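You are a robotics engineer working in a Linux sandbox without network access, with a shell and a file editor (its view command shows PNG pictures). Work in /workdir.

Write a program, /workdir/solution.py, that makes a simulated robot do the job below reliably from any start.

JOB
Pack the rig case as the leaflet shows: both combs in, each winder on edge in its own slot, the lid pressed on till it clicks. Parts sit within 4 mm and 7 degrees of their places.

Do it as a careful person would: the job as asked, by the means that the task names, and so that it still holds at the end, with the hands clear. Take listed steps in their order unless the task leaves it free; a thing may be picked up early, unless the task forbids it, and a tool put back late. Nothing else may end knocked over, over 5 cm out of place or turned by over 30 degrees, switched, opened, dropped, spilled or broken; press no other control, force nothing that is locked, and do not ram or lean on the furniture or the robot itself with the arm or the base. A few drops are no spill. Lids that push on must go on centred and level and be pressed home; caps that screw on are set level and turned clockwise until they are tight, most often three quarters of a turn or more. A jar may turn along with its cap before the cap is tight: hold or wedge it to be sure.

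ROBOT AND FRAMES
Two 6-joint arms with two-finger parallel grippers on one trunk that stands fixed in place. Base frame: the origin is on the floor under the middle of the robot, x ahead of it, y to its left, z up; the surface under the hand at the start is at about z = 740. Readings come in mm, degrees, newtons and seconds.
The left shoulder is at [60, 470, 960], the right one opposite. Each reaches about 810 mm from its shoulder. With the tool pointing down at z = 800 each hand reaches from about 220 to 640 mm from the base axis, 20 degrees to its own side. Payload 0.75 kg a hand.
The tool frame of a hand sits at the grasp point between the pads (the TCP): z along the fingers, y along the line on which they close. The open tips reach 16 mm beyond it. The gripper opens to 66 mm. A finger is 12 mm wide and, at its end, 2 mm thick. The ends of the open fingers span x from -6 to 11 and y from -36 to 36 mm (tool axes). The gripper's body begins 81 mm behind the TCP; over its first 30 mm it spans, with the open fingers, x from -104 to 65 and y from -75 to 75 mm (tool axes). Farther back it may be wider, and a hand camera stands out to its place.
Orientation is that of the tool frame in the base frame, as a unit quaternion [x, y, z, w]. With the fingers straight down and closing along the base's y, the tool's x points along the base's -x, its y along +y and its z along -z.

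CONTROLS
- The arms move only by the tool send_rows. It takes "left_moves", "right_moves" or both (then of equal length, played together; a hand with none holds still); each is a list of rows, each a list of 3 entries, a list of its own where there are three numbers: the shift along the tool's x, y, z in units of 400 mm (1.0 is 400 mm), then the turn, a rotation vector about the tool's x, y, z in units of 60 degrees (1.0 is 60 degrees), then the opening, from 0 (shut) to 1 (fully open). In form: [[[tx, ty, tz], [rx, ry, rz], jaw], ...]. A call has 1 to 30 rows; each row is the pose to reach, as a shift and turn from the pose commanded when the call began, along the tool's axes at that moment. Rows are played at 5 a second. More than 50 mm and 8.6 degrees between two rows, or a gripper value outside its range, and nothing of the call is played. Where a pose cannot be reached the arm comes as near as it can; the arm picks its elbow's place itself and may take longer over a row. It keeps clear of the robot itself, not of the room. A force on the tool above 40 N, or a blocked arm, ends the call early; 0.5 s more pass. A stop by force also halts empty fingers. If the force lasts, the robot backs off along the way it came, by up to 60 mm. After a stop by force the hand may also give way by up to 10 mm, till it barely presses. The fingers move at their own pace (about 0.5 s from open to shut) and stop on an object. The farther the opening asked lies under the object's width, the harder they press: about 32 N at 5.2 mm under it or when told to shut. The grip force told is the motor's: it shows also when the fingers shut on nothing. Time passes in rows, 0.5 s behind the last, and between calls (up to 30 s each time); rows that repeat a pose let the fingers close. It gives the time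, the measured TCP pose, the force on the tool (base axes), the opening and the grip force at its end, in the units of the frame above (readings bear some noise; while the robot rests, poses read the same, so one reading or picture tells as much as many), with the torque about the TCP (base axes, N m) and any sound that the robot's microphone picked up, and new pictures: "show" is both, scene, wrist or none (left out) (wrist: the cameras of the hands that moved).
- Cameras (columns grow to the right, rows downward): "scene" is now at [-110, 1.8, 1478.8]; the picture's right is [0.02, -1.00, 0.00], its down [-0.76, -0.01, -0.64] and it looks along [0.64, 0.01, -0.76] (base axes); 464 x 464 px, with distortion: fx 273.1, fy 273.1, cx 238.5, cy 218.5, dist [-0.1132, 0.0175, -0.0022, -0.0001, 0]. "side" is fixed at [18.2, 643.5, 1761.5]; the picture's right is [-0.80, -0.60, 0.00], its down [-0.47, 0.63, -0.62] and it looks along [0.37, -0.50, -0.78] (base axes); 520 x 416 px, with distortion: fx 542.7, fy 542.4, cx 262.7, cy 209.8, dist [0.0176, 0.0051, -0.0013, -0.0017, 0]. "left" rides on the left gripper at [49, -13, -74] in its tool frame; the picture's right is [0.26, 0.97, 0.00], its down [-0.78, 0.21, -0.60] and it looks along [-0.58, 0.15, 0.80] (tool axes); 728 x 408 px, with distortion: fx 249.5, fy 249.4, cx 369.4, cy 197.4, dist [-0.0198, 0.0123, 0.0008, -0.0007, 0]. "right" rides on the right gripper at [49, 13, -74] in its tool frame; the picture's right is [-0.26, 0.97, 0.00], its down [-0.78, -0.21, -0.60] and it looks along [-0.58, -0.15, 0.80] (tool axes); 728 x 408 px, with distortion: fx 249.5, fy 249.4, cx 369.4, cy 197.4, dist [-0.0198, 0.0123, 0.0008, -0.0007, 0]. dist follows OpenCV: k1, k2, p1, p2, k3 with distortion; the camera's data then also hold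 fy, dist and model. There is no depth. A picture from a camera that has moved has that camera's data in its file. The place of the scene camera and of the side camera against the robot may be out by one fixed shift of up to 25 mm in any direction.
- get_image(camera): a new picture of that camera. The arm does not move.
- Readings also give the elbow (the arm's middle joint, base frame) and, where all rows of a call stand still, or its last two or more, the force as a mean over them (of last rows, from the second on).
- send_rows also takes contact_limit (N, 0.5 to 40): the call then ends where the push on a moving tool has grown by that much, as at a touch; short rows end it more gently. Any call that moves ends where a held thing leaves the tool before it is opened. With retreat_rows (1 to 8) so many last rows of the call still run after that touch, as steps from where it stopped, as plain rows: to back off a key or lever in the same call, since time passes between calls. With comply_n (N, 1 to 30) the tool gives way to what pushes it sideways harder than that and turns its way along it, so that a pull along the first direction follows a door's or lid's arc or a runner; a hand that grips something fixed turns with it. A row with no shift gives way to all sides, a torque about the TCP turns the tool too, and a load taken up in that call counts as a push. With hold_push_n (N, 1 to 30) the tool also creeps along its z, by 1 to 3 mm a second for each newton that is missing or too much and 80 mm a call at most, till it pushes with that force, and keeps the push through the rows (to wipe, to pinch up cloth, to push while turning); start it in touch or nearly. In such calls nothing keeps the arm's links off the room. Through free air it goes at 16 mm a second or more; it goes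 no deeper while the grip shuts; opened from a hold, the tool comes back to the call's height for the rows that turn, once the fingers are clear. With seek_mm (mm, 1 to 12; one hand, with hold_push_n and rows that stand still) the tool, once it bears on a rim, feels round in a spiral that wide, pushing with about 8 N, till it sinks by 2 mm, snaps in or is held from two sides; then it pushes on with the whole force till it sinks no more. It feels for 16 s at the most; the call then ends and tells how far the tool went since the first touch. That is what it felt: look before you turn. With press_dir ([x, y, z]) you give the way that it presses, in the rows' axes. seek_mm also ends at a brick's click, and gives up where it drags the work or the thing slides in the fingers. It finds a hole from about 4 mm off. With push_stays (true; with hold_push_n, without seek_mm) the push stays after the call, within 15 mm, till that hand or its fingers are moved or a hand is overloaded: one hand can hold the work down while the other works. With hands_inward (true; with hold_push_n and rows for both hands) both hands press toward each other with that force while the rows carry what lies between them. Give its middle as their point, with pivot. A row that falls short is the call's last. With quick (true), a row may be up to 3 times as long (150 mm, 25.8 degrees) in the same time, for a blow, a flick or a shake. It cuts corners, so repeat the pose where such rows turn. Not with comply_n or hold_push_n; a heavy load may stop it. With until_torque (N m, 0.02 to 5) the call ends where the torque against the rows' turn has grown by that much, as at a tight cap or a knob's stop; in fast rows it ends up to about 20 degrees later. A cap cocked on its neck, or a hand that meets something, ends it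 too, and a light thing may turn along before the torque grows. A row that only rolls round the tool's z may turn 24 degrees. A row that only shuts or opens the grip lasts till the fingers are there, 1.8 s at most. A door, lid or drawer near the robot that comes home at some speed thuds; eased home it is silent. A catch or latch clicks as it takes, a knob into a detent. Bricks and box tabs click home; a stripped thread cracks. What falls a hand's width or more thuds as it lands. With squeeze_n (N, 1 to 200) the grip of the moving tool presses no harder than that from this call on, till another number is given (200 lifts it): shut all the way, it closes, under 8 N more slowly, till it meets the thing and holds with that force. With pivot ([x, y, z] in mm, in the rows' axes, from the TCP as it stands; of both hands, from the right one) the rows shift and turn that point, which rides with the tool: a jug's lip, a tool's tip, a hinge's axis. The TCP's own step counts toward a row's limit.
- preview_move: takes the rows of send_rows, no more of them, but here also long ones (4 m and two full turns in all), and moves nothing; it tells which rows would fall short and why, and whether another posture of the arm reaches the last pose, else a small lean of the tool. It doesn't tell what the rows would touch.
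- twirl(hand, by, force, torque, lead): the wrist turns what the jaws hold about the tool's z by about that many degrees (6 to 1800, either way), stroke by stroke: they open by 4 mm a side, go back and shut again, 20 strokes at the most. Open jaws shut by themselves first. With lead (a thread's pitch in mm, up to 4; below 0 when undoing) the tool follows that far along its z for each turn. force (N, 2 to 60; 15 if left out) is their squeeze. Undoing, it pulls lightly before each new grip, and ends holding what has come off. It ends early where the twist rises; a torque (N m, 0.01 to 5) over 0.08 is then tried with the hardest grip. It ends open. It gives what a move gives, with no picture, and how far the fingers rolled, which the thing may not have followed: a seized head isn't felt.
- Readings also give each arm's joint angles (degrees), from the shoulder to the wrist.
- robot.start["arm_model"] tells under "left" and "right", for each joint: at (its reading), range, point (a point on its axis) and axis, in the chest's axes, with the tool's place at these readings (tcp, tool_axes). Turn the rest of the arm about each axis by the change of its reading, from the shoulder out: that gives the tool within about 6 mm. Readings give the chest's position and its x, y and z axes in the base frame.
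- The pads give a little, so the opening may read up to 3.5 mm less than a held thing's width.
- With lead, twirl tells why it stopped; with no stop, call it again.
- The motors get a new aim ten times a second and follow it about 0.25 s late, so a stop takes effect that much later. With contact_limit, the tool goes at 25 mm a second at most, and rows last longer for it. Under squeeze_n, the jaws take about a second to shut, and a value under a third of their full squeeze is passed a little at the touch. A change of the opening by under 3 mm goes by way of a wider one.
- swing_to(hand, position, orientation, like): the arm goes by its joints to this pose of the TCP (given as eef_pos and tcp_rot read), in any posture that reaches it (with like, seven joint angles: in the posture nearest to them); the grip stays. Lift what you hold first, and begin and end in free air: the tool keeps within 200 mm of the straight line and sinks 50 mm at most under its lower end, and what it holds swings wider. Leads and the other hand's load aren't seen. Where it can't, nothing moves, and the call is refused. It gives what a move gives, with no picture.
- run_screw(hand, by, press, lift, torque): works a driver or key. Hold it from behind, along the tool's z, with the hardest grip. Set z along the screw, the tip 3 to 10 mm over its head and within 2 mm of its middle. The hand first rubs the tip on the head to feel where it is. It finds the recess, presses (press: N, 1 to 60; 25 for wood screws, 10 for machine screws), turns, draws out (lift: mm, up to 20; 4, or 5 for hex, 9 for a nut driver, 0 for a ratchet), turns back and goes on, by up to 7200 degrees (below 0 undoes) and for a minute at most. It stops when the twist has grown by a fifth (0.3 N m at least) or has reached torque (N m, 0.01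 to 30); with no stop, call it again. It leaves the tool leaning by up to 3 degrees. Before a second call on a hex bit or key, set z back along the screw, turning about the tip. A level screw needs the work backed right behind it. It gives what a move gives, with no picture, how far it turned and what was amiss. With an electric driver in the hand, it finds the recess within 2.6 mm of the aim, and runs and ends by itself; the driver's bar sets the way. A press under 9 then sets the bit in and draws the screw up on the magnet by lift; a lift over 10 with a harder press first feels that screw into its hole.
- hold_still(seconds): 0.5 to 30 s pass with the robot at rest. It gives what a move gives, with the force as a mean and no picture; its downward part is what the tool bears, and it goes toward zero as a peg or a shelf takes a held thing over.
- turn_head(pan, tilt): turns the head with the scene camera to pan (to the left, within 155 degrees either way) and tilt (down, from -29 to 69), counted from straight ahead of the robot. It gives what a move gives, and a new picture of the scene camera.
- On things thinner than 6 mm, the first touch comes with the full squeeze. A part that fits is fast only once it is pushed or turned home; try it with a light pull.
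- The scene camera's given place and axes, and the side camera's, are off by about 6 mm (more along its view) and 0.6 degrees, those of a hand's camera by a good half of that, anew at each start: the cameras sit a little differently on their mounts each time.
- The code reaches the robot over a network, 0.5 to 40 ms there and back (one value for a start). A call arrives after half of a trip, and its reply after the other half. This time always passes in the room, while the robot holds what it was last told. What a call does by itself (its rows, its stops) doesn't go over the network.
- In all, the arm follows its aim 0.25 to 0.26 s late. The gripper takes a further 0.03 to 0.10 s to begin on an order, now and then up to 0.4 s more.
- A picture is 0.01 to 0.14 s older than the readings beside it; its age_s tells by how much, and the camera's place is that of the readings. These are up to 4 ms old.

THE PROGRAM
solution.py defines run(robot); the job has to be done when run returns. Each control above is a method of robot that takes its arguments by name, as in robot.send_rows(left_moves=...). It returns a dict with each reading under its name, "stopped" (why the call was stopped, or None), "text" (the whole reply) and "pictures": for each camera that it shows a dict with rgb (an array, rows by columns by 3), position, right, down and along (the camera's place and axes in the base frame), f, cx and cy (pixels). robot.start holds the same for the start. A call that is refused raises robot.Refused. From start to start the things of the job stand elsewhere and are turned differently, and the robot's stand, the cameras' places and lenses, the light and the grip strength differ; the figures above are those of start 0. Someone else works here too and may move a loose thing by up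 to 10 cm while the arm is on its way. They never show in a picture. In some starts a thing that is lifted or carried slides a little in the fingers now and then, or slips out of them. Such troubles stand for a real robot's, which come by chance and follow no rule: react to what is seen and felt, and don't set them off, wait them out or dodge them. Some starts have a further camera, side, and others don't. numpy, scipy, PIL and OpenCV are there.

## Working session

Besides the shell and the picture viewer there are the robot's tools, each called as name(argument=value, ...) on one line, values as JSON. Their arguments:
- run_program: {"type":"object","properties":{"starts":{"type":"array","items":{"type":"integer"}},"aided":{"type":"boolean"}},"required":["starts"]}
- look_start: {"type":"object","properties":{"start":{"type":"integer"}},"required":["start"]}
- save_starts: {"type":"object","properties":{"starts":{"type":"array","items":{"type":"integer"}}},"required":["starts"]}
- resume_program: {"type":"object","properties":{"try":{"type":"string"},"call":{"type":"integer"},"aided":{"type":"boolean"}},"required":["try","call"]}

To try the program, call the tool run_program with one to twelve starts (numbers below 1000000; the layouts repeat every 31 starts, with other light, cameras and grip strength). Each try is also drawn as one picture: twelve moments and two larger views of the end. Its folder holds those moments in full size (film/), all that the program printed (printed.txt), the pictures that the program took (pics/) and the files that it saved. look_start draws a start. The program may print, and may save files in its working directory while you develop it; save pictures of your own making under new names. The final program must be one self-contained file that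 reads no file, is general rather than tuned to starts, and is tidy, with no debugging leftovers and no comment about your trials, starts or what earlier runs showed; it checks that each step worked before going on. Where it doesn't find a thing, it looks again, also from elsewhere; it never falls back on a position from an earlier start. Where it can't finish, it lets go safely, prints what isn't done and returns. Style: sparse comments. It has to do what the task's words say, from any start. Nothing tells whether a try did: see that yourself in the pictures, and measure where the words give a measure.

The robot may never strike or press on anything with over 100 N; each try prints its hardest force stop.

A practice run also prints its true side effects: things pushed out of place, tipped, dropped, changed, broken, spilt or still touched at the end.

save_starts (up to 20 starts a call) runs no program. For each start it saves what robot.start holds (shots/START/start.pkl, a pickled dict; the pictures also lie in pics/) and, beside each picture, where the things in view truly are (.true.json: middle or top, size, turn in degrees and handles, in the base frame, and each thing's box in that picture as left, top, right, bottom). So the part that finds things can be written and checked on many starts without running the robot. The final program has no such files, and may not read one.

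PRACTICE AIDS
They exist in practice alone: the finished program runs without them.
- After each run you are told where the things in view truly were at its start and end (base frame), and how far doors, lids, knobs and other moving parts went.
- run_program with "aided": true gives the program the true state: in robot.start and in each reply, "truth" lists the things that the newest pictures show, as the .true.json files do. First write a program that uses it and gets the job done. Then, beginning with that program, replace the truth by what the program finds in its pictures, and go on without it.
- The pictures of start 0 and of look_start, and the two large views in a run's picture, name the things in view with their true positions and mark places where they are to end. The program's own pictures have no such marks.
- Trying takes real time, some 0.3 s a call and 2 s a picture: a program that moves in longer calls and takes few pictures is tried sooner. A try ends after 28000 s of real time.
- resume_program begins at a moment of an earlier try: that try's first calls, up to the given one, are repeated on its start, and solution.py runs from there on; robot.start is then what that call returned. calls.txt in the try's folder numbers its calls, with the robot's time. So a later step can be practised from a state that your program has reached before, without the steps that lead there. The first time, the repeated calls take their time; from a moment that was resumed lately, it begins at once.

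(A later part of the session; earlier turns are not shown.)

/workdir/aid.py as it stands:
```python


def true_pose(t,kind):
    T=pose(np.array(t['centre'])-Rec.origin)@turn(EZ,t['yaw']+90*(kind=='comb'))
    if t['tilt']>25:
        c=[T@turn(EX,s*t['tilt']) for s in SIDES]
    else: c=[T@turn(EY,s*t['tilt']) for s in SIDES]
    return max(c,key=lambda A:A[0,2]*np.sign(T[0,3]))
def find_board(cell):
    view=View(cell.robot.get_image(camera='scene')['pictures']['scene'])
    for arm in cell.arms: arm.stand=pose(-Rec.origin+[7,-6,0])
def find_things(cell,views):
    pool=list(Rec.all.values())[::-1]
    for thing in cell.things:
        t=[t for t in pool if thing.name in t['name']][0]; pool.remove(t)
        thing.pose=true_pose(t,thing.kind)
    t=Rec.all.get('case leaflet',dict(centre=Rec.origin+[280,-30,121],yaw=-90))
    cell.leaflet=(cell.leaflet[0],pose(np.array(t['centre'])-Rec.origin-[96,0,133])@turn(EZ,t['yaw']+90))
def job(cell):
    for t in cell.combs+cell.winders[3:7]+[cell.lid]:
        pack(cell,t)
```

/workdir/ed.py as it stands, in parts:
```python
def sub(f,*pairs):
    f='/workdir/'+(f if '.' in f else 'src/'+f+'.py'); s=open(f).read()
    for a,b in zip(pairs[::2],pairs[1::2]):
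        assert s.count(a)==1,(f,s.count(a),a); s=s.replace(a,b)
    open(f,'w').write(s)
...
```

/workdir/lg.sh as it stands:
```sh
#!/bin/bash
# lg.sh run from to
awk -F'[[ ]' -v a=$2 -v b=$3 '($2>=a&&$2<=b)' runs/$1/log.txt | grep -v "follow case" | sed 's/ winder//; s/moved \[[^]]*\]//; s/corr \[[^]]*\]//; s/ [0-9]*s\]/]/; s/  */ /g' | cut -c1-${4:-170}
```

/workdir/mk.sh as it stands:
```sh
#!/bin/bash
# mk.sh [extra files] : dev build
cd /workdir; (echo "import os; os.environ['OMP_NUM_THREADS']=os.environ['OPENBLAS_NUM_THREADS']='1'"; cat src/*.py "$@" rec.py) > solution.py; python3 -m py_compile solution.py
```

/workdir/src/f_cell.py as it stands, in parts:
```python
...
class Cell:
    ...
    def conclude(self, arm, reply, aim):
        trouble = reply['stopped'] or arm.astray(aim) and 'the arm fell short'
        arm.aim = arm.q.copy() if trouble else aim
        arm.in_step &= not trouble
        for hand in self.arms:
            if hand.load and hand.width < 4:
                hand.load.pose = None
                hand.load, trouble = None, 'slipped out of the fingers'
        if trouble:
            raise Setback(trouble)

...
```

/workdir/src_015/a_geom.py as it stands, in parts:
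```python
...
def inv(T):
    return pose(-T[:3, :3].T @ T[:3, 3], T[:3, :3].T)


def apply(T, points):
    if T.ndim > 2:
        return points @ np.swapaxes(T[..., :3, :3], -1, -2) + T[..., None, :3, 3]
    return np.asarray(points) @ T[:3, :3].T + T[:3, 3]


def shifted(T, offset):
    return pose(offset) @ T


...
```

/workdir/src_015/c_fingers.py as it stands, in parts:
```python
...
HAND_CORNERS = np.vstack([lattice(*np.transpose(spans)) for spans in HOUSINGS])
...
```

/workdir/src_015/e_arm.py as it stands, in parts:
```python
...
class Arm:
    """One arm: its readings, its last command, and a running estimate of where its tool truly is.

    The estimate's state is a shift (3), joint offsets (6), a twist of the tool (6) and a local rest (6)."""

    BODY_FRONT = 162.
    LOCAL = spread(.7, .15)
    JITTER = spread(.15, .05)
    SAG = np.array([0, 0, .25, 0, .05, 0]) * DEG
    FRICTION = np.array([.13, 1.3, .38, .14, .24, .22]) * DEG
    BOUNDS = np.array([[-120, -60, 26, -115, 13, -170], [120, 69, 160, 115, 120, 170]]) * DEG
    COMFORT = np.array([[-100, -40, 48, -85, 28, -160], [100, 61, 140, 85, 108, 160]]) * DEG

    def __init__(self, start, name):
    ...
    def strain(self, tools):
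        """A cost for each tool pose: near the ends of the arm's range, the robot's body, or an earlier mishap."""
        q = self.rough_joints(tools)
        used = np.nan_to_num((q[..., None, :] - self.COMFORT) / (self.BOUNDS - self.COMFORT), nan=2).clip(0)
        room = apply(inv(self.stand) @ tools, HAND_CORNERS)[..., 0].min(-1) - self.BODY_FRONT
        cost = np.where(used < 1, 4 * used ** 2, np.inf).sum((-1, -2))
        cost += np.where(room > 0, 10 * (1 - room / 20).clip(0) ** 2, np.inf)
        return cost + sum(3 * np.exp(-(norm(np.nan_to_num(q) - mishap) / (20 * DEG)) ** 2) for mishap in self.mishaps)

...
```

```bash
cd /workdir && cat src/a_geom.py; ./lg.sh 015_start11 295 305 | grep PLAN
```

```text
import collections
import contextlib
import copy
import itertools

import cv2
import numpy as np
from scipy import ndimage, optimize
from scipy.spatial.transform import Rotation

DEG = np.pi / 180
EX, EY, EZ = np.eye(3)
SIDES = (-1, 1)


# ---------------------------------------------------------------- geometry

def rot(vector):
    return cv2.Rodrigues(np.asarray(vector, float))[0]


def rotvec(R):
    return Rotation.from_matrix(R[:3, :3]).as_rotvec()


def pose(p=(0, 0, 0), R=None):
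    T = np.eye(4)
    T[:3, 3] = p
    if R is not None:
        T[:3, :3] = R
    return T


def turn(axis, degrees):
    return pose(R=rot(np.asarray(axis) * degrees * DEG))


def inv(T):
    return pose(-T[:3, :3].T @ T[:3, 3], T[:3, :3].T)


def apply(T, points):
    if T.ndim > 2:
        return points @ np.swapaxes(T[..., :3, :3], -1, -2) + T[..., None, :3, 3]
    return np.asarray(points) @ T[:3, :3].T + T[:3, 3]


def shifted(T, offset):
    return pose(offset) @ T


def about(point, T):
    return pose(point) @ T @ pose(-np.asarray(point))


def nudged(T, twist):
    """T shifted by twist[:3] and turned about its own origin by twist[3:], in outer axes."""
    return pose(T[:3, 3] + twist[:3], rot(twist[3:]) @ T[:3, :3])


def gap(A, B):
    """The twist that nudges A onto B."""
    return np.r_[B[:3, 3] - A[:3, 3], rotvec(B[:3, :3] @ A[:3, :3].T)]


def norm(v):
    return np.linalg.norm(v, axis=-1)


def unit(v):
    return v / np.maximum(norm(v), 1e-9)[..., None]


def apart(A, B):
    """The distance in mm and the angle in degrees between two poses."""
    twist = gap(A, B)
    return norm(twist[:3]), norm(twist[3:]) / DEG


def heading(direction):
    return np.arctan2(direction[1], direction[0]) / DEG


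def cheapest(options):
    return min(options, key=lambda option: option[0])


def lattice(lo, hi, step=np.inf):
    """Points that fill a box, no farther apart than `step`; by default just its corners."""
    counts = np.maximum(np.ceil((np.asarray(hi) - lo) / step), 1).astype(int) + 1
    return np.stack(np.meshgrid(*map(np.linspace, lo, hi, counts), indexing='ij'), -1).reshape(-1, len(lo))


def disc(radius):
    return cv2.getStructuringElement(cv2.MORPH_ELLIPSE, (2 * radius + 1,) * 2)


def lever(offset):
    """Maps a twist about one point to the same motion about a point `offset` away."""
    M = np.eye(6)
    M[:3, 3:] = np.cross(np.eye(3), offset).T
    return M


def twice(T):
    return np.kron(np.eye(2), T[:3, :3])


def spread(mm, degrees, T=np.eye(3)):
    """A twist covariance from deviations along and about the axes of T."""
    deviations = np.r_[np.broadcast_to(mm, 3), np.broadcast_to(degrees, 3) * DEG]
    return twice(T) @ np.diag(deviations ** 2) @ twice(T).T


class Kinematics:
    """A turret, shoulder and elbow with a spherical wrist; the turret angle counts to the left."""

    JOINTS = [0, 1, 3, 4, 5, 6]

    def __init__(self, model, chest):
        points = np.array(model['point'], float) + chest
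        self.sign = np.ones(6)
        self.sign[[0, 3, 5]] = np.sign(model['axis'][0][2])
        self.limits = np.sort(np.array(model['range'])[self.JOINTS] * self.sign[:, None]) * DEG
        self.shoulder = points[1]
        upper = points[3] - points[1]
        self.upper, self.fore = norm(upper), norm(points[5] - points[3])
        self.hand = norm(np.array(model['tcp']) + chest - points[5])
        outward = upper @ turn(EZ, model['at'][0] * self.sign[0])[:3, 0]
        self.bend = np.arctan2(outward, upper[2]) - model['at'][1] * DEG

    def angles(self, reading):
        return np.array(reading)[self.JOINTS] * self.sign * DEG

    def chain(self, q):
        """The tool's pose, with a point on each joint's axis and the axes."""
        R0 = rot(EZ * q[0])
        elbow = self.shoulder + R0 @ rot(EY * (q[1] + self.bend)) @ EZ * self.upper
        R2 = R0 @ rot(EY * (q[1] + q[2]))
        wrist = elbow + R2[:, 2] * self.fore
        R3 = R2 @ rot(EZ * q[3])
        R = R3 @ rot(EY * q[4]) @ rot(EZ * q[5])
        points = np.array([self.shoulder, self.shoulder, elbow, wrist, wrist, wrist])
        axes = np.array([EZ, R0[:, 1], R0[:, 1], R2[:, 2], R3[:, 1], R[:, 2]])
        return pose(wrist + R[:, 2] * self.hand, R), points, axes

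    def forward(self, q):
        return self.chain(q)[0]

    def jacobian(self, q):
        T, points, axes = self.chain(q)
        return np.vstack([np.cross(axes, T[:3, 3] - points).T, axes.T])

    def inverse(self, T):
        """Joint angles for a pose or a stack of poses; NaN where the arm is too short."""
        R = T[..., :3, :3]
        w = T[..., :3, 3] - R[..., 2] * self.hand - self.shoulder
        a, b, d = self.upper, self.fore, norm(w)
        with np.errstate(invalid='ignore'):
            q0 = np.arctan2(w[..., 1], w[..., 0])
            slope = np.arccos(w[..., 2] / d)
            q1 = slope - np.arccos((a * a + d * d - b * b) / (2 * a * d)) - self.bend
            q12 = slope + np.arccos((b * b + d * d - a * a) / (2 * b * d))
        c0, s0, c, s = np.cos(q0), np.sin(q0), np.cos(q12), np.sin(q12)
        rows = [[c0 * c, s0 * c, -s], [-s0, c0, 0 * c], [c0 * s, s0 * s, c]]
        W = np.moveaxis(np.array(rows), (0, 1), (-2, -1)) @ R
        q3 = np.arctan2(W[..., 1, 2], W[..., 0, 2])
        q4 = np.arccos(np.clip(W[..., 2, 2], -1, 1))
        q5 = np.arctan2(W[..., 2, 1], -W[..., 2, 0])
        return np.stack([q0, q1, q12 - q1, q3, q4, q5], -1)
[303] PLAN short red at [-214.4 150.7 -7.4] left pass cost 11.22 face 3 pad [-12. 0. 1.8] pitch -0.0 skew [-0. 0. -8.] goal [-73.6 70.3 85. ] lean 45.0
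```

```bash
cd /workdir && PYTHONPATH=. python3 - <<'E'
from ed import *
sub('e_arm', "room = apply(inv(self.stand) @ tools, HAND_CORNERS)[..., 0].min(-1) - self.BODY_FRONT",
 "room = apply(inv(shifted(self.stand, self.state[:3])) @ tools, HAND_CORNERS)[..., 0].min(-1) - self.BODY_FRONT",
 "BODY_FRONT = 162.", "BODY_FRONT = 163.")
sub('f_cell', "        arm.in_step &= not trouble\n", "        arm.in_step &= not trouble and 'out of reach' not in reply['text']\n")
E
cat ed.py; grep -n "out of reach" src/*.py; ./mk.sh; cat pt.sh; cat plantest.py | head -40
```

```text
def sub(f,*pairs):
    f='/workdir/'+(f if '.' in f else 'src/'+f+'.py'); s=open(f).read()
    for a,b in zip(pairs[::2],pairs[1::2]):
        assert s.count(a)==1,(f,s.count(a),a); s=s.replace(a,b)
    open(f,'w').write(s)
def block(f,start,end,new):
    f='/workdir/'+(f if '.' in f else 'src/'+f+'.py'); s=open(f).read()
    assert s.count(start)==1,(f,s.count(start),start); i=s.index(start); j=s.index(end,i+1) if end else len(s)
    open(f,'w').write(s[:i]+new+s[j:])
src/e_arm.py:73:            raise Setback('out of reach')
src/f_cell.py:47:        arm.in_step &= not trouble and 'out of reach' not in reply['text']
src/f_cell.py:83:            raise Setback('out of reach')
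#!/bin/bash
cd /workdir; export OMP_NUM_THREADS=1
(python3 -u plantest.py "${2:-range(0,16)}" 2>&1 | cat > /tmp/a.txt & python3 -u plantest.py "${3:-range(16,31)}" 2>&1 | cat > /tmp/b.txt; wait); cat /tmp/a.txt /tmp/b.txt | awk -v m=${1:-16} '/==|FAIL|Error/{print} /PLAN/{for(i=1;i<=NF;i++) if($i=="cost" && $(i+1)>m) print}' | sed 's/\[0 0s\] PLAN//; s/ winder//; s/lean.*//' | awk '/==/{h=$0; next} {if(h) print h; h=""; print}'
import os,sys,pickle,json,glob
os.environ['LOGF']='/dev/stdout'
exec(open('/workdir/solution.py').read())
exec(open('/workdir/aid.py').read())
class R: pass
for s in eval(sys.argv[1]):
    r=R(); r.start=pickle.load(open(f'shots/{s}/start.pkl','rb'))
    Rec.all={}
    for f in glob.glob(f'shots/{s}/pics/*.true.json'):
        for t in json.load(open(f))['things']:
            if 'size' in t: Rec.all[t['name']+(str(t['centre']) if 'comb' in t['name'] else '')]=t
    Rec.origin=np.array(Rec.all['rig case']['centre'])-[0,0,12]
    cell=Cell(r)
    for arm in cell.arms: arm.stand=pose(-Rec.origin)
    try: find_things(cell,None)
    except Exception as e: _print(s,'skip',repr(e)); continue
    if s in (2,3,6,23,24,27,28): cell.leaflet=(cell.leaflet[0],pickle.load(open('leaf.pkl','rb'))[s])
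    if s==26: cell.leaflet=(cell.leaflet[0],pose((211,32,-12)))
    if s==3: cell.leaflet=(cell.leaflet[0],pose((210,-38,-12))@turn(EZ,9.7))
    if s==2: cell.leaflet=(cell.leaflet[0],pose((196,-82,-12)))
    give_seats(cell,{'long': ['red', 'yellow', 'blue', 'orange', 'green'], 'short': ['blue', 'green', 'orange', 'red', 'yellow']})
    cell.combs[0].pose, cell.combs[1].pose = sorted((comb.pose for comb in cell.combs), key=lambda T: -T[1, 3])
    _print('==',s,Rec.origin,flush=True)
    for _ in range(13):
        t=next_part(cell,collections.Counter())
        giver=None
        for k in range(6):
            try: p=plan_move(cell,t,giver)
            except Setback as e: _print('FAIL',t.name,t.pose[:3,3],t.pose[:3,0],e,flush=True); break
            t.pose=p.goal
            if giver: giver.load=None
            giver=None
            if p.purpose=='home': break
            if p.purpose=='pass':
                giver=p.arm; giver.q=giver.joints(p.goal@p.held); giver.width=28; giver.load=t
        t.pose=t.home; t.packed=True
    _,a,T=plan_touch(cell,cell.terrain(),t.pose[:3,3]+[-22,0,0],-50*EZ); _print('PRESS',a.name,np.round(a.joints(T)/DEG),T[2,:3].round(2),flush=True)
```

run_program(starts=[13,14,15,17,19,21,22,30,37], aided=true)

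```text
start 13: the program ran to its end; ended at 657 s after 444 calls; force stops 0; side effects: none; picture: runs/018_start13/film.png
truly, at the start (base frame, mm): slotted comb middle [338.0, 166.0, 760.0], turned -160.0 degrees; long red winder middle [474.0, 357.0, 767.0], turned -90.0 degrees; long yellow winder middle [520.0, 357.0, 767.0], turned -90.0 degrees; long blue winder middle [345.0, 339.0, 767.0], turned -34.0 degrees; long orange winder middle [566.0, 357.0, 767.0], turned -90.0 degrees; long green winder middle [428.0, 357.0, 767.0], turned -90.0 degrees; slotted comb middle [364.0, -21.0, 760.0], turned 0.0 degrees; short blue winder middle [554.0, 235.0, 767.0], turned -90.0 degrees; short green winder middle [397.0, 146.0, 767.0], turned 91.0 degrees; short orange winder middle [624.0, 176.0, 767.0], turned 73.0 degrees; short red winder middle [609.0, 330.0, 767.0], turned -119.0 degrees; short yellow winder middle [638.0, 400.0, 767.0], turned -178.0 degrees; case lid middle [509.0, -259.0, 777.0], turned 151.0 degrees; rig case middle [507.0, 45.0, 764.0], turned -90.0 degrees; case kit board middle [482.0, 45.0, 750.0], turned -90.0 degrees; red boot sock middle [527.0, 531.0, 743.0], its own corners (two of the hem, then the upper outer ends) [[708.0, 488.0, 746.0], [533.0, 615.0, 741.0], [332.0, 516.0, 742.0], [370.0, 450.0, 746.0]], the middle of its top edge [555.0, 520.0, 742.0], 100% lying open
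truly, at the end (base frame, mm): slotted comb middle [508.0, 90.0, 764.0], turned 90.0 degrees; long red winder middle [456.0, 91.0, 774.0], turned -90.0 degrees; long yellow winder middle [482.0, 90.0, 774.0], turned -90.0 degrees; long blue winder middle [508.0, 90.0, 774.0], turned 90.0 degrees; long orange winder middle [534.0, 90.0, 774.0], turned -90.0 degrees; long green winder middle [561.0, 88.0, 774.0], turned 90.0 degrees; slotted comb middle [508.0, -24.0, 764.0], turned 90.0 degrees; short blue winder middle [456.0, -25.0, 774.0], turned -90.0 degrees; short green winder middle [482.0, -23.0, 774.0], turned 91.0 degrees; short orange winder middle [508.0, -24.0, 774.0], turned 90.0 degrees; short red winder middle [534.0, -25.0, 774.0], turned 89.0 degrees; short yellow winder middle [560.0, -25.0, 774.0], turned -90.0 degrees; case lid middle [508.0, 45.0, 795.0], turned -90.0 degrees; red boot sock middle [527.0, 531.0, 743.0], its own corners (two of the hem, then the upper outer ends) [[708.0, 488.0, 746.0], [533.0, 615.0, 741.0], [332.0, 516.0, 742.0], [370.0, 450.0, 746.0]], the middle of its top edge [555.0, 520.0, 742.0], 100% lying open; red boot sock middle [527.0, 594.0, 745.0], its own corners (two of the hem, then the upper outer ends) [[707.0, 551.0, 748.0], [533.0, 678.0, 743.0], [334.0, 578.0, 743.0], [370.0, 515.0, 752.0]], the middle of its top edge [555.0, 584.0, 746.0], 100% lying open
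comb: not where it was
The case is packed and its lid has clicked.

start 14: the program ran to its end; ended at 756 s after 502 calls; force stops 0; side effects: none; picture: runs/018_start14/film.png
truly, at the start (base frame, mm): slotted comb middle [364.0, 1.0, 760.0], turned 0.0 degrees; long red winder middle [474.0, 207.0, 767.0], turned -90.0 degrees; long yellow winder middle [520.0, 207.0, 767.0], turned -90.0 degrees; long blue winder middle [348.0, 217.0, 767.0], turned -99.0 degrees; long orange winder middle [566.0, 207.0, 767.0], turned -90.0 degrees; long green winder middle [445.0, 147.0, 767.0], turned 86.0 degrees; slotted comb middle [364.0, -171.0, 760.0], turned 0.0 degrees; short blue winder middle [628.0, 240.0, 767.0], turned 57.0 degrees; short green winder middle [302.0, 107.0, 755.0], turned -84.0 degrees; short orange winder middle [623.0, 71.0, 767.0], turned 90.0 degrees; short red winder middle [416.0, 85.0, 767.0], turned -90.0 degrees; short yellow winder middle [519.0, 50.0, 767.0], turned 175.0 degrees; case lid middle [426.0, -414.0, 777.0], turned -164.0 degrees; case kit board middle [482.0, -105.0, 750.0], turned -90.0 degrees; rig case middle [507.0, -105.0, 764.0], turned -90.0 degrees; red boot sock middle [527.0, 381.0, 743.0], its own corners (two of the hem, then the upper outer ends) [[708.0, 338.0, 746.0], [533.0, 465.0, 741.0], [332.0, 366.0, 742.0], [370.0, 300.0, 746.0]], the middle of its top edge [555.0, 370.0, 742.0], 100% lying open
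truly, at the end (base frame, mm): slotted comb middle [506.0, -59.0, 764.0], turned -90.0 degrees; long red winder middle [454.0, -58.0, 774.0], turned 90.0 degrees; long yellow winder middle [481.0, -61.0, 774.0], turned -90.0 degrees; long blue winder middle [506.0, -59.0, 774.0], turned -90.0 degrees; long orange winder middle [533.0, -60.0, 774.0], turned -90.0 degrees; long green winder middle [558.0, -57.0, 774.0], turned 89.0 degrees; slotted comb middle [506.0, -173.0, 764.0], turned 90.0 degrees; short blue winder middle [454.0, -173.0, 774.0], turned 90.0 degrees; short green winder middle [480.0, -172.0, 774.0], turned -90.0 degrees; short orange winder middle [507.0, -173.0, 774.0], turned 90.0 degrees; short red winder middle [533.0, -173.0, 774.0], turned -90.0 degrees; short yellow winder middle [559.0, -173.0, 774.0], turned -90.0 degrees; case lid middle [507.0, -104.0, 796.0], turned 90.0 degrees; red boot sock middle [527.0, 444.0, 745.0], its own corners (two of the hem, then the upper outer ends) [[707.0, 401.0, 748.0], [533.0, 528.0, 743.0], [334.0, 428.0, 743.0], [370.0, 365.0, 752.0]], the middle of its top edge [555.0, 434.0, 746.0], 100% lying open; red boot sock middle [527.0, 381.0, 743.0], its own corners (two of the hem, then the upper outer ends) [[708.0, 338.0, 746.0], [533.0, 465.0, 741.0], [332.0, 366.0, 742.0], [370.0, 300.0, 746.0]], the middle of its top edge [555.0, 370.0, 742.0], 100% lying open
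comb: slipped out of the fingers
The case is packed and its lid has clicked.

start 15: the program ran to its end; ended at 759 s after 519 calls; force stops 0; side effects: none; picture: runs/018_start15/film.png
truly, at the start (base frame, mm): slotted comb middle [364.0, 1.0, 760.0], turned 0.0 degrees; long red winder middle [474.0, 207.0, 767.0], turned -90.0 degrees; long yellow winder middle [520.0, 207.0, 767.0], turned -90.0 degrees; long blue winder middle [382.0, 207.0, 767.0], turned -90.0 degrees; long orange winder middle [566.0, 207.0, 767.0], turned -90.0 degrees; long green winder middle [428.0, 207.0, 767.0], turned -90.0 degrees; slotted comb middle [334.0, -187.0, 760.0], turned -16.0 degrees; short blue winder middle [554.0, 85.0, 767.0], turned -90.0 degrees; short green winder middle [641.0, 185.0, 767.0], turned 14.0 degrees; short orange winder middle [462.0, 85.0, 767.0], turned -90.0 degrees; short red winder middle [640.0, -43.0, 767.0], turned 77.0 degrees; short yellow winder middle [630.0, 256.0, 767.0], turned -134.0 degrees; case lid middle [482.0, -360.0, 777.0], turned 0.0 degrees; rig case middle [507.0, -105.0, 764.0], turned -90.0 degrees; case kit board middle [482.0, -105.0, 750.0], turned -90.0 degrees; red boot sock middle [527.0, 381.0, 743.0], its own corners (two of the hem, then the upper outer ends) [[708.0, 338.0, 746.0], [533.0, 465.0, 741.0], [332.0, 366.0, 742.0], [370.0, 300.0, 746.0]], the middle of its top edge [555.0, 370.0, 742.0], 100% lying open
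truly, at the end (base frame, mm): slotted comb middle [507.0, -59.0, 764.0], turned -90.0 degrees; long red winder middle [455.0, -61.0, 774.0], turned -90.0 degrees; long yellow winder middle [481.0, -60.0, 774.0], turned -90.0 degrees; long blue winder middle [507.0, -58.0, 774.0], turned -90.0 degrees; long orange winder middle [533.0, -59.0, 774.0], turned -91.0 degrees; long green winder middle [559.0, -59.0, 774.0], turned -90.0 degrees; slotted comb middle [507.0, -173.0, 764.0], turned 90.0 degrees; short blue winder middle [454.0, -173.0, 774.0], turned -90.0 degrees; short green winder middle [480.0, -174.0, 774.0], turned 90.0 degrees; short orange winder middle [507.0, -174.0, 774.0], turned -91.0 degrees; short red winder middle [533.0, -173.0, 774.0], turned 90.0 degrees; short yellow winder middle [559.0, -173.0, 774.0], turned -89.0 degrees; case lid middle [507.0, -104.0, 796.0], turned -90.0 degrees; red boot sock middle [527.0, 444.0, 745.0], its own corners (two of the hem, then the upper outer ends) [[707.0, 401.0, 748.0], [533.0, 528.0, 743.0], [334.0, 428.0, 743.0], [370.0, 365.0, 752.0]], the middle of its top edge [555.0, 434.0, 746.0], 100% lying open; red boot sock middle [527.0, 381.0, 743.0], its own corners (two of the hem, then the upper outer ends) [[708.0, 338.0, 746.0], [533.0, 465.0, 741.0], [332.0, 366.0, 742.0], [370.0, 300.0, 746.0]], the middle of its top edge [555.0, 370.0, 742.0], 100% lying open
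The case is packed and its lid has clicked.

start 17: the program ran to its end; ended at 788 s after 534 calls; force stops 0; side effects: none; picture: runs/018_start17/film.png
truly, at the start (base frame, mm): slotted comb middle [364.0, 51.0, 760.0], turned 0.0 degrees; long red winder middle [474.0, 257.0, 767.0], turned -90.0 degrees; long yellow winder middle [520.0, 257.0, 767.0], turned -90.0 degrees; long blue winder middle [293.0, 27.0, 745.0], turned 97.0 degrees; long orange winder middle [566.0, 257.0, 767.0], turned -90.0 degrees; long green winder middle [428.0, 257.0, 767.0], turned -90.0 degrees; slotted comb middle [364.0, -121.0, 760.0], turned 0.0 degrees; short blue winder middle [640.0, 156.0, 767.0], turned -72.0 degrees; short green winder middle [600.0, 135.0, 767.0], turned -90.0 degrees; short orange winder middle [361.0, 161.0, 767.0], turned -168.0 degrees; short red winder middle [292.0, 252.0, 748.0], turned -125.0 degrees; short yellow winder middle [508.0, 135.0, 767.0], turned -90.0 degrees; case lid middle [469.0, -377.0, 777.0], turned -157.0 degrees; rig case middle [507.0, -55.0, 764.0], turned -90.0 degrees; case kit board middle [482.0, -55.0, 750.0], turned -90.0 degrees
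truly, at the end (base frame, mm): slotted comb middle [508.0, -9.0, 764.0], turned -90.0 degrees; long red winder middle [456.0, -9.0, 774.0], turned -90.0 degrees; long yellow winder middle [482.0, -7.0, 774.0], turned -89.0 degrees; long blue winder middle [508.0, -9.0, 774.0], turned -90.0 degrees; long orange winder middle [534.0, -8.0, 774.0], turned -91.0 degrees; long green winder middle [561.0, -10.0, 774.0], turned -90.0 degrees; slotted comb middle [507.0, -123.0, 764.0], turned 90.0 degrees; short blue winder middle [455.0, -123.0, 774.0], turned -90.0 degrees; short green winder middle [481.0, -123.0, 774.0], turned -90.0 degrees; short orange winder middle [507.0, -124.0, 774.0], turned -90.0 degrees; short red winder middle [533.0, -123.0, 774.0], turned -90.0 degrees; short yellow winder middle [559.0, -122.0, 774.0], turned -90.0 degrees; case lid middle [508.0, -54.0, 795.0], turned 90.0 degrees; red boot sock middle [527.0, 494.0, 745.0], its own corners (two of the hem, then the upper outer ends) [[707.0, 451.0, 748.0], [533.0, 578.0, 743.0], [334.0, 478.0, 743.0], [370.0, 415.0, 752.0]], the middle of its top edge [555.0, 484.0, 746.0], 100% lying open; red boot sock middle [527.0, 431.0, 743.0], its own corners (two of the hem, then the upper outer ends) [[708.0, 388.0, 746.0], [533.0, 515.0, 741.0], [332.0, 416.0, 742.0], [370.0, 350.0, 746.0]], the middle of its top edge [555.0, 420.0, 742.0], 100% lying open
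The case is packed and its lid has clicked.

start 19: the program ran to its end; ended at 732 s after 498 calls; force stops 0; side effects: none; picture: runs/018_start19/film.png
truly, at the start (base frame, mm): slotted comb middle [364.0, -49.0, 760.0], turned 0.0 degrees; long red winder middle [474.0, 157.0, 767.0], turned -90.0 degrees; long yellow winder middle [520.0, 157.0, 767.0], turned -90.0 degrees; long blue winder middle [382.0, 157.0, 767.0], turned -90.0 degrees; long orange winder middle [589.0, 169.0, 767.0], turned -93.0 degrees; long green winder middle [428.0, 157.0, 767.0], turned -90.0 degrees; slotted comb middle [364.0, -221.0, 760.0], turned 0.0 degrees; short blue winder middle [554.0, 35.0, 767.0], turned -90.0 degrees; short green winder middle [634.0, 169.0, 767.0], turned -140.0 degrees; short orange winder middle [308.0, 61.0, 755.0], turned -80.0 degrees; short red winder middle [416.0, 35.0, 767.0], turned -90.0 degrees; short yellow winder middle [487.0, 34.0, 767.0], turned 90.0 degrees; case lid middle [499.0, -488.0, 777.0], turned 130.0 degrees; case kit board middle [482.0, -155.0, 750.0], turned -90.0 degrees; rig case middle [507.0, -155.0, 764.0], turned -90.0 degrees; red boot sock middle [527.0, 331.0, 743.0], its own corners (two of the hem, then the upper outer ends) [[708.0, 287.0, 746.0], [533.0, 415.0, 741.0], [333.0, 316.0, 742.0], [370.0, 250.0, 746.0]], the middle of its top edge [555.0, 319.0, 742.0], 100% lying open
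truly, at the end (base frame, mm): slotted comb middle [508.0, -109.0, 764.0], turned 90.0 degrees; long red winder middle [456.0, -109.0, 774.0], turned -90.0 degrees; long yellow winder middle [482.0, -108.0, 774.0], turned -90.0 degrees; long blue winder middle [508.0, -108.0, 774.0], turned -90.0 degrees; long orange winder middle [534.0, -108.0, 774.0], turned -90.0 degrees; long green winder middle [560.0, -109.0, 774.0], turned -90.0 degrees; slotted comb middle [508.0, -223.0, 764.0], turned -90.0 degrees; short blue winder middle [456.0, -224.0, 774.0], turned -90.0 degrees; short green winder middle [482.0, -224.0, 774.0], turned 90.0 degrees; short orange winder middle [507.0, -224.0, 774.0], turned -90.0 degrees; short red winder middle [534.0, -225.0, 774.0], turned 90.0 degrees; short yellow winder middle [560.0, -224.0, 774.0], turned 89.0 degrees; case lid middle [508.0, -154.0, 796.0], turned -90.0 degrees; red boot sock middle [527.0, 394.0, 745.0], its own corners (two of the hem, then the upper outer ends) [[708.0, 350.0, 748.0], [534.0, 478.0, 743.0], [334.0, 378.0, 743.0], [370.0, 315.0, 752.0]], the middle of its top edge [555.0, 383.0, 746.0], 100% lying open; red boot sock middle [527.0, 331.0, 743.0], its own corners (two of the hem, then the upper outer ends) [[708.0, 287.0, 746.0], [533.0, 415.0, 741.0], [333.0, 316.0, 742.0], [370.0, 250.0, 746.0]], the middle of its top edge [555.0, 319.0, 742.0], 100% lying open
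The case is packed and its lid has clicked.

start 21: the program ran to its end; ended at 744 s after 510 calls; force stops 0; side effects: none; picture: runs/018_start21/film.png
truly, at the start (base frame, mm): slotted comb middle [364.0, -49.0, 760.0], turned 0.0 degrees; long red winder middle [345.0, 165.0, 767.0], turned -102.0 degrees; long yellow winder middle [520.0, 157.0, 767.0], turned -90.0 degrees; long blue winder middle [382.0, 157.0, 767.0], turned -90.0 degrees; long orange winder middle [606.0, 155.0, 767.0], turned -82.0 degrees; long green winder middle [428.0, 157.0, 767.0], turned -90.0 degrees; slotted comb middle [334.0, -238.0, 760.0], turned -22.0 degrees; short blue winder middle [554.0, 35.0, 767.0], turned -90.0 degrees; short green winder middle [600.0, 35.0, 767.0], turned -90.0 degrees; short orange winder middle [295.0, 17.0, 745.0], turned 109.0 degrees; short red winder middle [416.0, 35.0, 767.0], turned -90.0 degrees; short yellow winder middle [641.0, -137.0, 767.0], turned -69.0 degrees; case lid middle [492.0, -472.0, 777.0], turned 145.0 degrees; case kit board middle [482.0, -155.0, 750.0], turned -90.0 degrees; rig case middle [507.0, -155.0, 764.0], turned -90.0 degrees; red boot sock middle [527.0, 331.0, 743.0], its own corners (two of the hem, then the upper outer ends) [[708.0, 287.0, 746.0], [533.0, 415.0, 741.0], [333.0, 316.0, 742.0], [370.0, 250.0, 746.0]], the middle of its top edge [555.0, 319.0, 742.0], 100% lying open
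truly, at the end (base frame, mm): slotted comb middle [507.0, -109.0, 764.0], turned -90.0 degrees; long red winder middle [455.0, -109.0, 774.0], turned -90.0 degrees; long yellow winder middle [481.0, -109.0, 774.0], turned -90.0 degrees; long blue winder middle [507.0, -108.0, 774.0], turned -91.0 degrees; long orange winder middle [533.0, -110.0, 774.0], turned -90.0 degrees; long green winder middle [559.0, -109.0, 774.0], turned -90.0 degrees; slotted comb middle [508.0, -223.0, 764.0], turned -90.0 degrees; short blue winder middle [456.0, -221.0, 774.0], turned 89.0 degrees; short green winder middle [482.0, -224.0, 774.0], turned 89.0 degrees; short orange winder middle [508.0, -224.0, 774.0], turned 89.0 degrees; short red winder middle [534.0, -223.0, 774.0], turned 89.0 degrees; short yellow winder middle [560.0, -225.0, 774.0], turned -90.0 degrees; case lid middle [507.0, -154.0, 796.0], turned -90.0 degrees; red boot sock middle [527.0, 394.0, 745.0], its own corners (two of the hem, then the upper outer ends) [[708.0, 350.0, 748.0], [534.0, 478.0, 743.0], [334.0, 378.0, 743.0], [370.0, 315.0, 752.0]], the middle of its top edge [555.0, 383.0, 746.0], 100% lying open; red boot sock middle [527.0, 331.0, 743.0], its own corners (two of the hem, then the upper outer ends) [[708.0, 287.0, 746.0], [533.0, 415.0, 741.0], [333.0, 316.0, 742.0], [370.0, 250.0, 746.0]], the middle of its top edge [555.0, 319.0, 742.0], 100% lying open
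The case is packed and its lid has clicked.

start 22: the program ran to its end; ended at 796 s after 543 calls; force stops 0; side effects: none; picture: runs/018_start22/film.png
truly, at the start (base frame, mm): slotted comb middle [372.0, 88.0, 760.0], turned 5.0 degrees; long red winder middle [474.0, 257.0, 767.0], turned -90.0 degrees; long yellow winder middle [546.0, 225.0, 767.0], turned -89.0 degrees; long blue winder middle [382.0, 257.0, 767.0], turned -90.0 degrees; long orange winder middle [647.0, 271.0, 766.0], turned -32.0 degrees; long green winder middle [428.0, 257.0, 767.0], turned -90.0 degrees; slotted comb middle [387.0, -109.0, 760.0], turned -176.0 degrees; short blue winder middle [341.0, 228.0, 767.0], turned -97.0 degrees; short green winder middle [620.0, 92.0, 767.0], turned 166.0 degrees; short orange winder middle [462.0, 135.0, 767.0], turned -90.0 degrees; short red winder middle [296.0, -31.0, 745.0], turned -74.0 degrees; short yellow winder middle [632.0, -3.0, 767.0], turned -59.0 degrees; case lid middle [454.0, -353.0, 777.0], turned 164.0 degrees; case kit board middle [482.0, -55.0, 750.0], turned -90.0 degrees; rig case middle [507.0, -55.0, 764.0], turned -90.0 degrees; red boot sock middle [527.0, 431.0, 743.0], its own corners (two of the hem, then the upper outer ends) [[708.0, 387.0, 746.0], [533.0, 515.0, 741.0], [333.0, 416.0, 742.0], [370.0, 350.0, 746.0]], the middle of its top edge [555.0, 419.0, 742.0], 100% lying open
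truly, at the end (base frame, mm): slotted comb middle [508.0, -9.0, 764.0], turned -90.0 degrees; long red winder middle [456.0, -10.0, 774.0], turned -90.0 degrees; long yellow winder middle [482.0, -10.0, 774.0], turned -90.0 degrees; long blue winder middle [508.0, -9.0, 774.0], turned -90.0 degrees; long orange winder middle [534.0, -10.0, 774.0], turned -90.0 degrees; long green winder middle [560.0, -12.0, 774.0], turned -89.0 degrees; slotted comb middle [506.0, -124.0, 764.0], turned 90.0 degrees; short blue winder middle [454.0, -125.0, 774.0], turned -90.0 degrees; short green winder middle [480.0, -125.0, 774.0], turned 90.0 degrees; short orange winder middle [506.0, -124.0, 774.0], turned -90.0 degrees; short red winder middle [533.0, -123.0, 774.0], turned 90.0 degrees; short yellow winder middle [559.0, -122.0, 774.0], turned -90.0 degrees; case lid middle [507.0, -55.0, 795.0], turned 90.0 degrees; red boot sock middle [527.0, 494.0, 745.0], its own corners (two of the hem, then the upper outer ends) [[708.0, 450.0, 748.0], [534.0, 578.0, 743.0], [334.0, 478.0, 743.0], [370.0, 415.0, 752.0]], the middle of its top edge [555.0, 483.0, 746.0], 100% lying open; red boot sock middle [527.0, 431.0, 743.0], its own corners (two of the hem, then the upper outer ends) [[708.0, 387.0, 746.0], [533.0, 515.0, 741.0], [333.0, 416.0, 742.0], [370.0, 350.0, 746.0]], the middle of its top edge [555.0, 419.0, 742.0], 100% lying open
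The case is packed and its lid has clicked.

start 30: the program ran to its end; ended at 819 s after 570 calls; force stops 0; side effects: none; picture: runs/018_start30/film.png
truly, at the start (base frame, mm): slotted comb middle [414.0, 101.0, 760.0], turned 0.0 degrees; long red winder middle [524.0, 307.0, 767.0], turned -90.0 degrees; long yellow winder middle [613.0, 249.0, 767.0], turned 178.0 degrees; long blue winder middle [357.0, 352.0, 755.0], turned 92.0 degrees; long orange winder middle [699.0, 307.0, 766.0], turned -26.0 degrees; long green winder middle [478.0, 307.0, 767.0], turned -90.0 degrees; slotted comb middle [404.0, -89.0, 760.0], turned 26.0 degrees; short blue winder middle [417.0, 232.0, 767.0], turned -32.0 degrees; short green winder middle [681.0, 85.0, 767.0], turned 82.0 degrees; short orange winder middle [512.0, 185.0, 767.0], turned -90.0 degrees; short red winder middle [629.0, 173.0, 767.0], turned 91.0 degrees; short yellow winder middle [705.0, 217.0, 755.0], turned 87.0 degrees; case lid middle [491.0, -330.0, 777.0], turned -107.0 degrees; case kit board middle [532.0, -5.0, 750.0], turned -90.0 degrees; rig case middle [557.0, -5.0, 764.0], turned -90.0 degrees
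truly, at the end (base frame, mm): slotted comb middle [557.0, 40.0, 764.0], turned 90.0 degrees; long red winder middle [506.0, 41.0, 774.0], turned -90.0 degrees; long yellow winder middle [532.0, 40.0, 774.0], turned 89.0 degrees; long blue winder middle [558.0, 41.0, 774.0], turned -90.0 degrees; long orange winder middle [584.0, 43.0, 774.0], turned -90.0 degrees; long green winder middle [609.0, 39.0, 774.0], turned -90.0 degrees; slotted comb middle [557.0, -73.0, 764.0], turned -90.0 degrees; short blue winder middle [505.0, -73.0, 774.0], turned 90.0 degrees; short green winder middle [531.0, -72.0, 774.0], turned 90.0 degrees; short orange winder middle [557.0, -73.0, 774.0], turned -90.0 degrees; short red winder middle [583.0, -73.0, 774.0], turned 90.0 degrees; short yellow winder middle [609.0, -73.0, 774.0], turned 90.0 degrees; case lid middle [558.0, -5.0, 795.0], turned -90.0 degrees; red boot sock middle [577.0, 481.0, 743.0], its own corners (two of the hem, then the upper outer ends) [[758.0, 438.0, 746.0], [583.0, 565.0, 741.0], [382.0, 466.0, 742.0], [420.0, 400.0, 746.0]], the middle of its top edge [605.0, 470.0, 742.0], 100% lying open; red boot sock middle [577.0, 544.0, 745.0], its own corners (two of the hem, then the upper outer ends) [[757.0, 501.0, 748.0], [583.0, 628.0, 743.0], [384.0, 528.0, 743.0], [420.0, 465.0, 752.0]], the middle of its top edge [605.0, 534.0, 746.0], 100% lying open
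The case is packed and its lid has clicked.

start 37: the program ran to its end; ended at 809 s after 541 calls; force stops 0; side effects: none; picture: runs/018_start37/film.png
truly, at the start (base frame, mm): slotted comb middle [364.0, 39.0, 760.0], turned -149.0 degrees; long red winder middle [474.0, 207.0, 767.0], turned -90.0 degrees; long yellow winder middle [520.0, 207.0, 767.0], turned -90.0 degrees; long blue winder middle [382.0, 207.0, 767.0], turned -90.0 degrees; long orange winder middle [566.0, 207.0, 767.0], turned -90.0 degrees; long green winder middle [428.0, 207.0, 767.0], turned -90.0 degrees; slotted comb middle [352.0, -181.0, 760.0], turned 28.0 degrees; short blue winder middle [662.0, 148.0, 745.0], turned 97.0 degrees; short green winder middle [577.0, 72.0, 767.0], turned -96.0 degrees; short orange winder middle [462.0, 85.0, 767.0], turned -90.0 degrees; short red winder middle [344.0, 215.0, 767.0], turned -86.0 degrees; short yellow winder middle [678.0, 226.0, 751.0], turned -135.0 degrees; case lid middle [452.0, -395.0, 777.0], turned 0.0 degrees; case kit board middle [482.0, -105.0, 750.0], turned -90.0 degrees; rig case middle [507.0, -105.0, 764.0], turned -90.0 degrees; red boot sock middle [527.0, 444.0, 745.0], its own corners (two of the hem, then the upper outer ends) [[707.0, 401.0, 748.0], [533.0, 528.0, 743.0], [334.0, 428.0, 743.0], [370.0, 365.0, 752.0]], the middle of its top edge [555.0, 434.0, 746.0], 100% lying open
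truly, at the end (base frame, mm): slotted comb middle [508.0, -59.0, 764.0], turned 90.0 degrees; long red winder middle [456.0, -59.0, 774.0], turned -90.0 degrees; long yellow winder middle [482.0, -60.0, 774.0], turned -90.0 degrees; long blue winder middle [508.0, -59.0, 774.0], turned -90.0 degrees; long orange winder middle [534.0, -58.0, 774.0], turned -91.0 degrees; long green winder middle [560.0, -58.0, 774.0], turned -90.0 degrees; slotted comb middle [508.0, -173.0, 764.0], turned -90.0 degrees; short blue winder middle [456.0, -173.0, 774.0], turned -91.0 degrees; short green winder middle [482.0, -171.0, 774.0], turned -90.0 degrees; short orange winder middle [508.0, -172.0, 774.0], turned -90.0 degrees; short red winder middle [534.0, -173.0, 774.0], turned 90.0 degrees; short yellow winder middle [560.0, -174.0, 774.0], turned -90.0 degrees; case lid middle [508.0, -104.0, 795.0], turned -90.0 degrees; red boot sock middle [527.0, 444.0, 745.0], its own corners (two of the hem, then the upper outer ends) [[707.0, 401.0, 748.0], [533.0, 528.0, 743.0], [334.0, 428.0, 743.0], [370.0, 365.0, 752.0]], the middle of its top edge [555.0, 434.0, 746.0], 100% lying open; red boot sock middle [527.0, 381.0, 743.0], its own corners (two of the hem, then the upper outer ends) [[708.0, 338.0, 746.0], [533.0, 465.0, 741.0], [332.0, 366.0, 742.0], [370.0, 300.0, 746.0]], the middle of its top edge [555.0, 370.0, 742.0], 100% lying open
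The case is packed and its lid has clicked.
```

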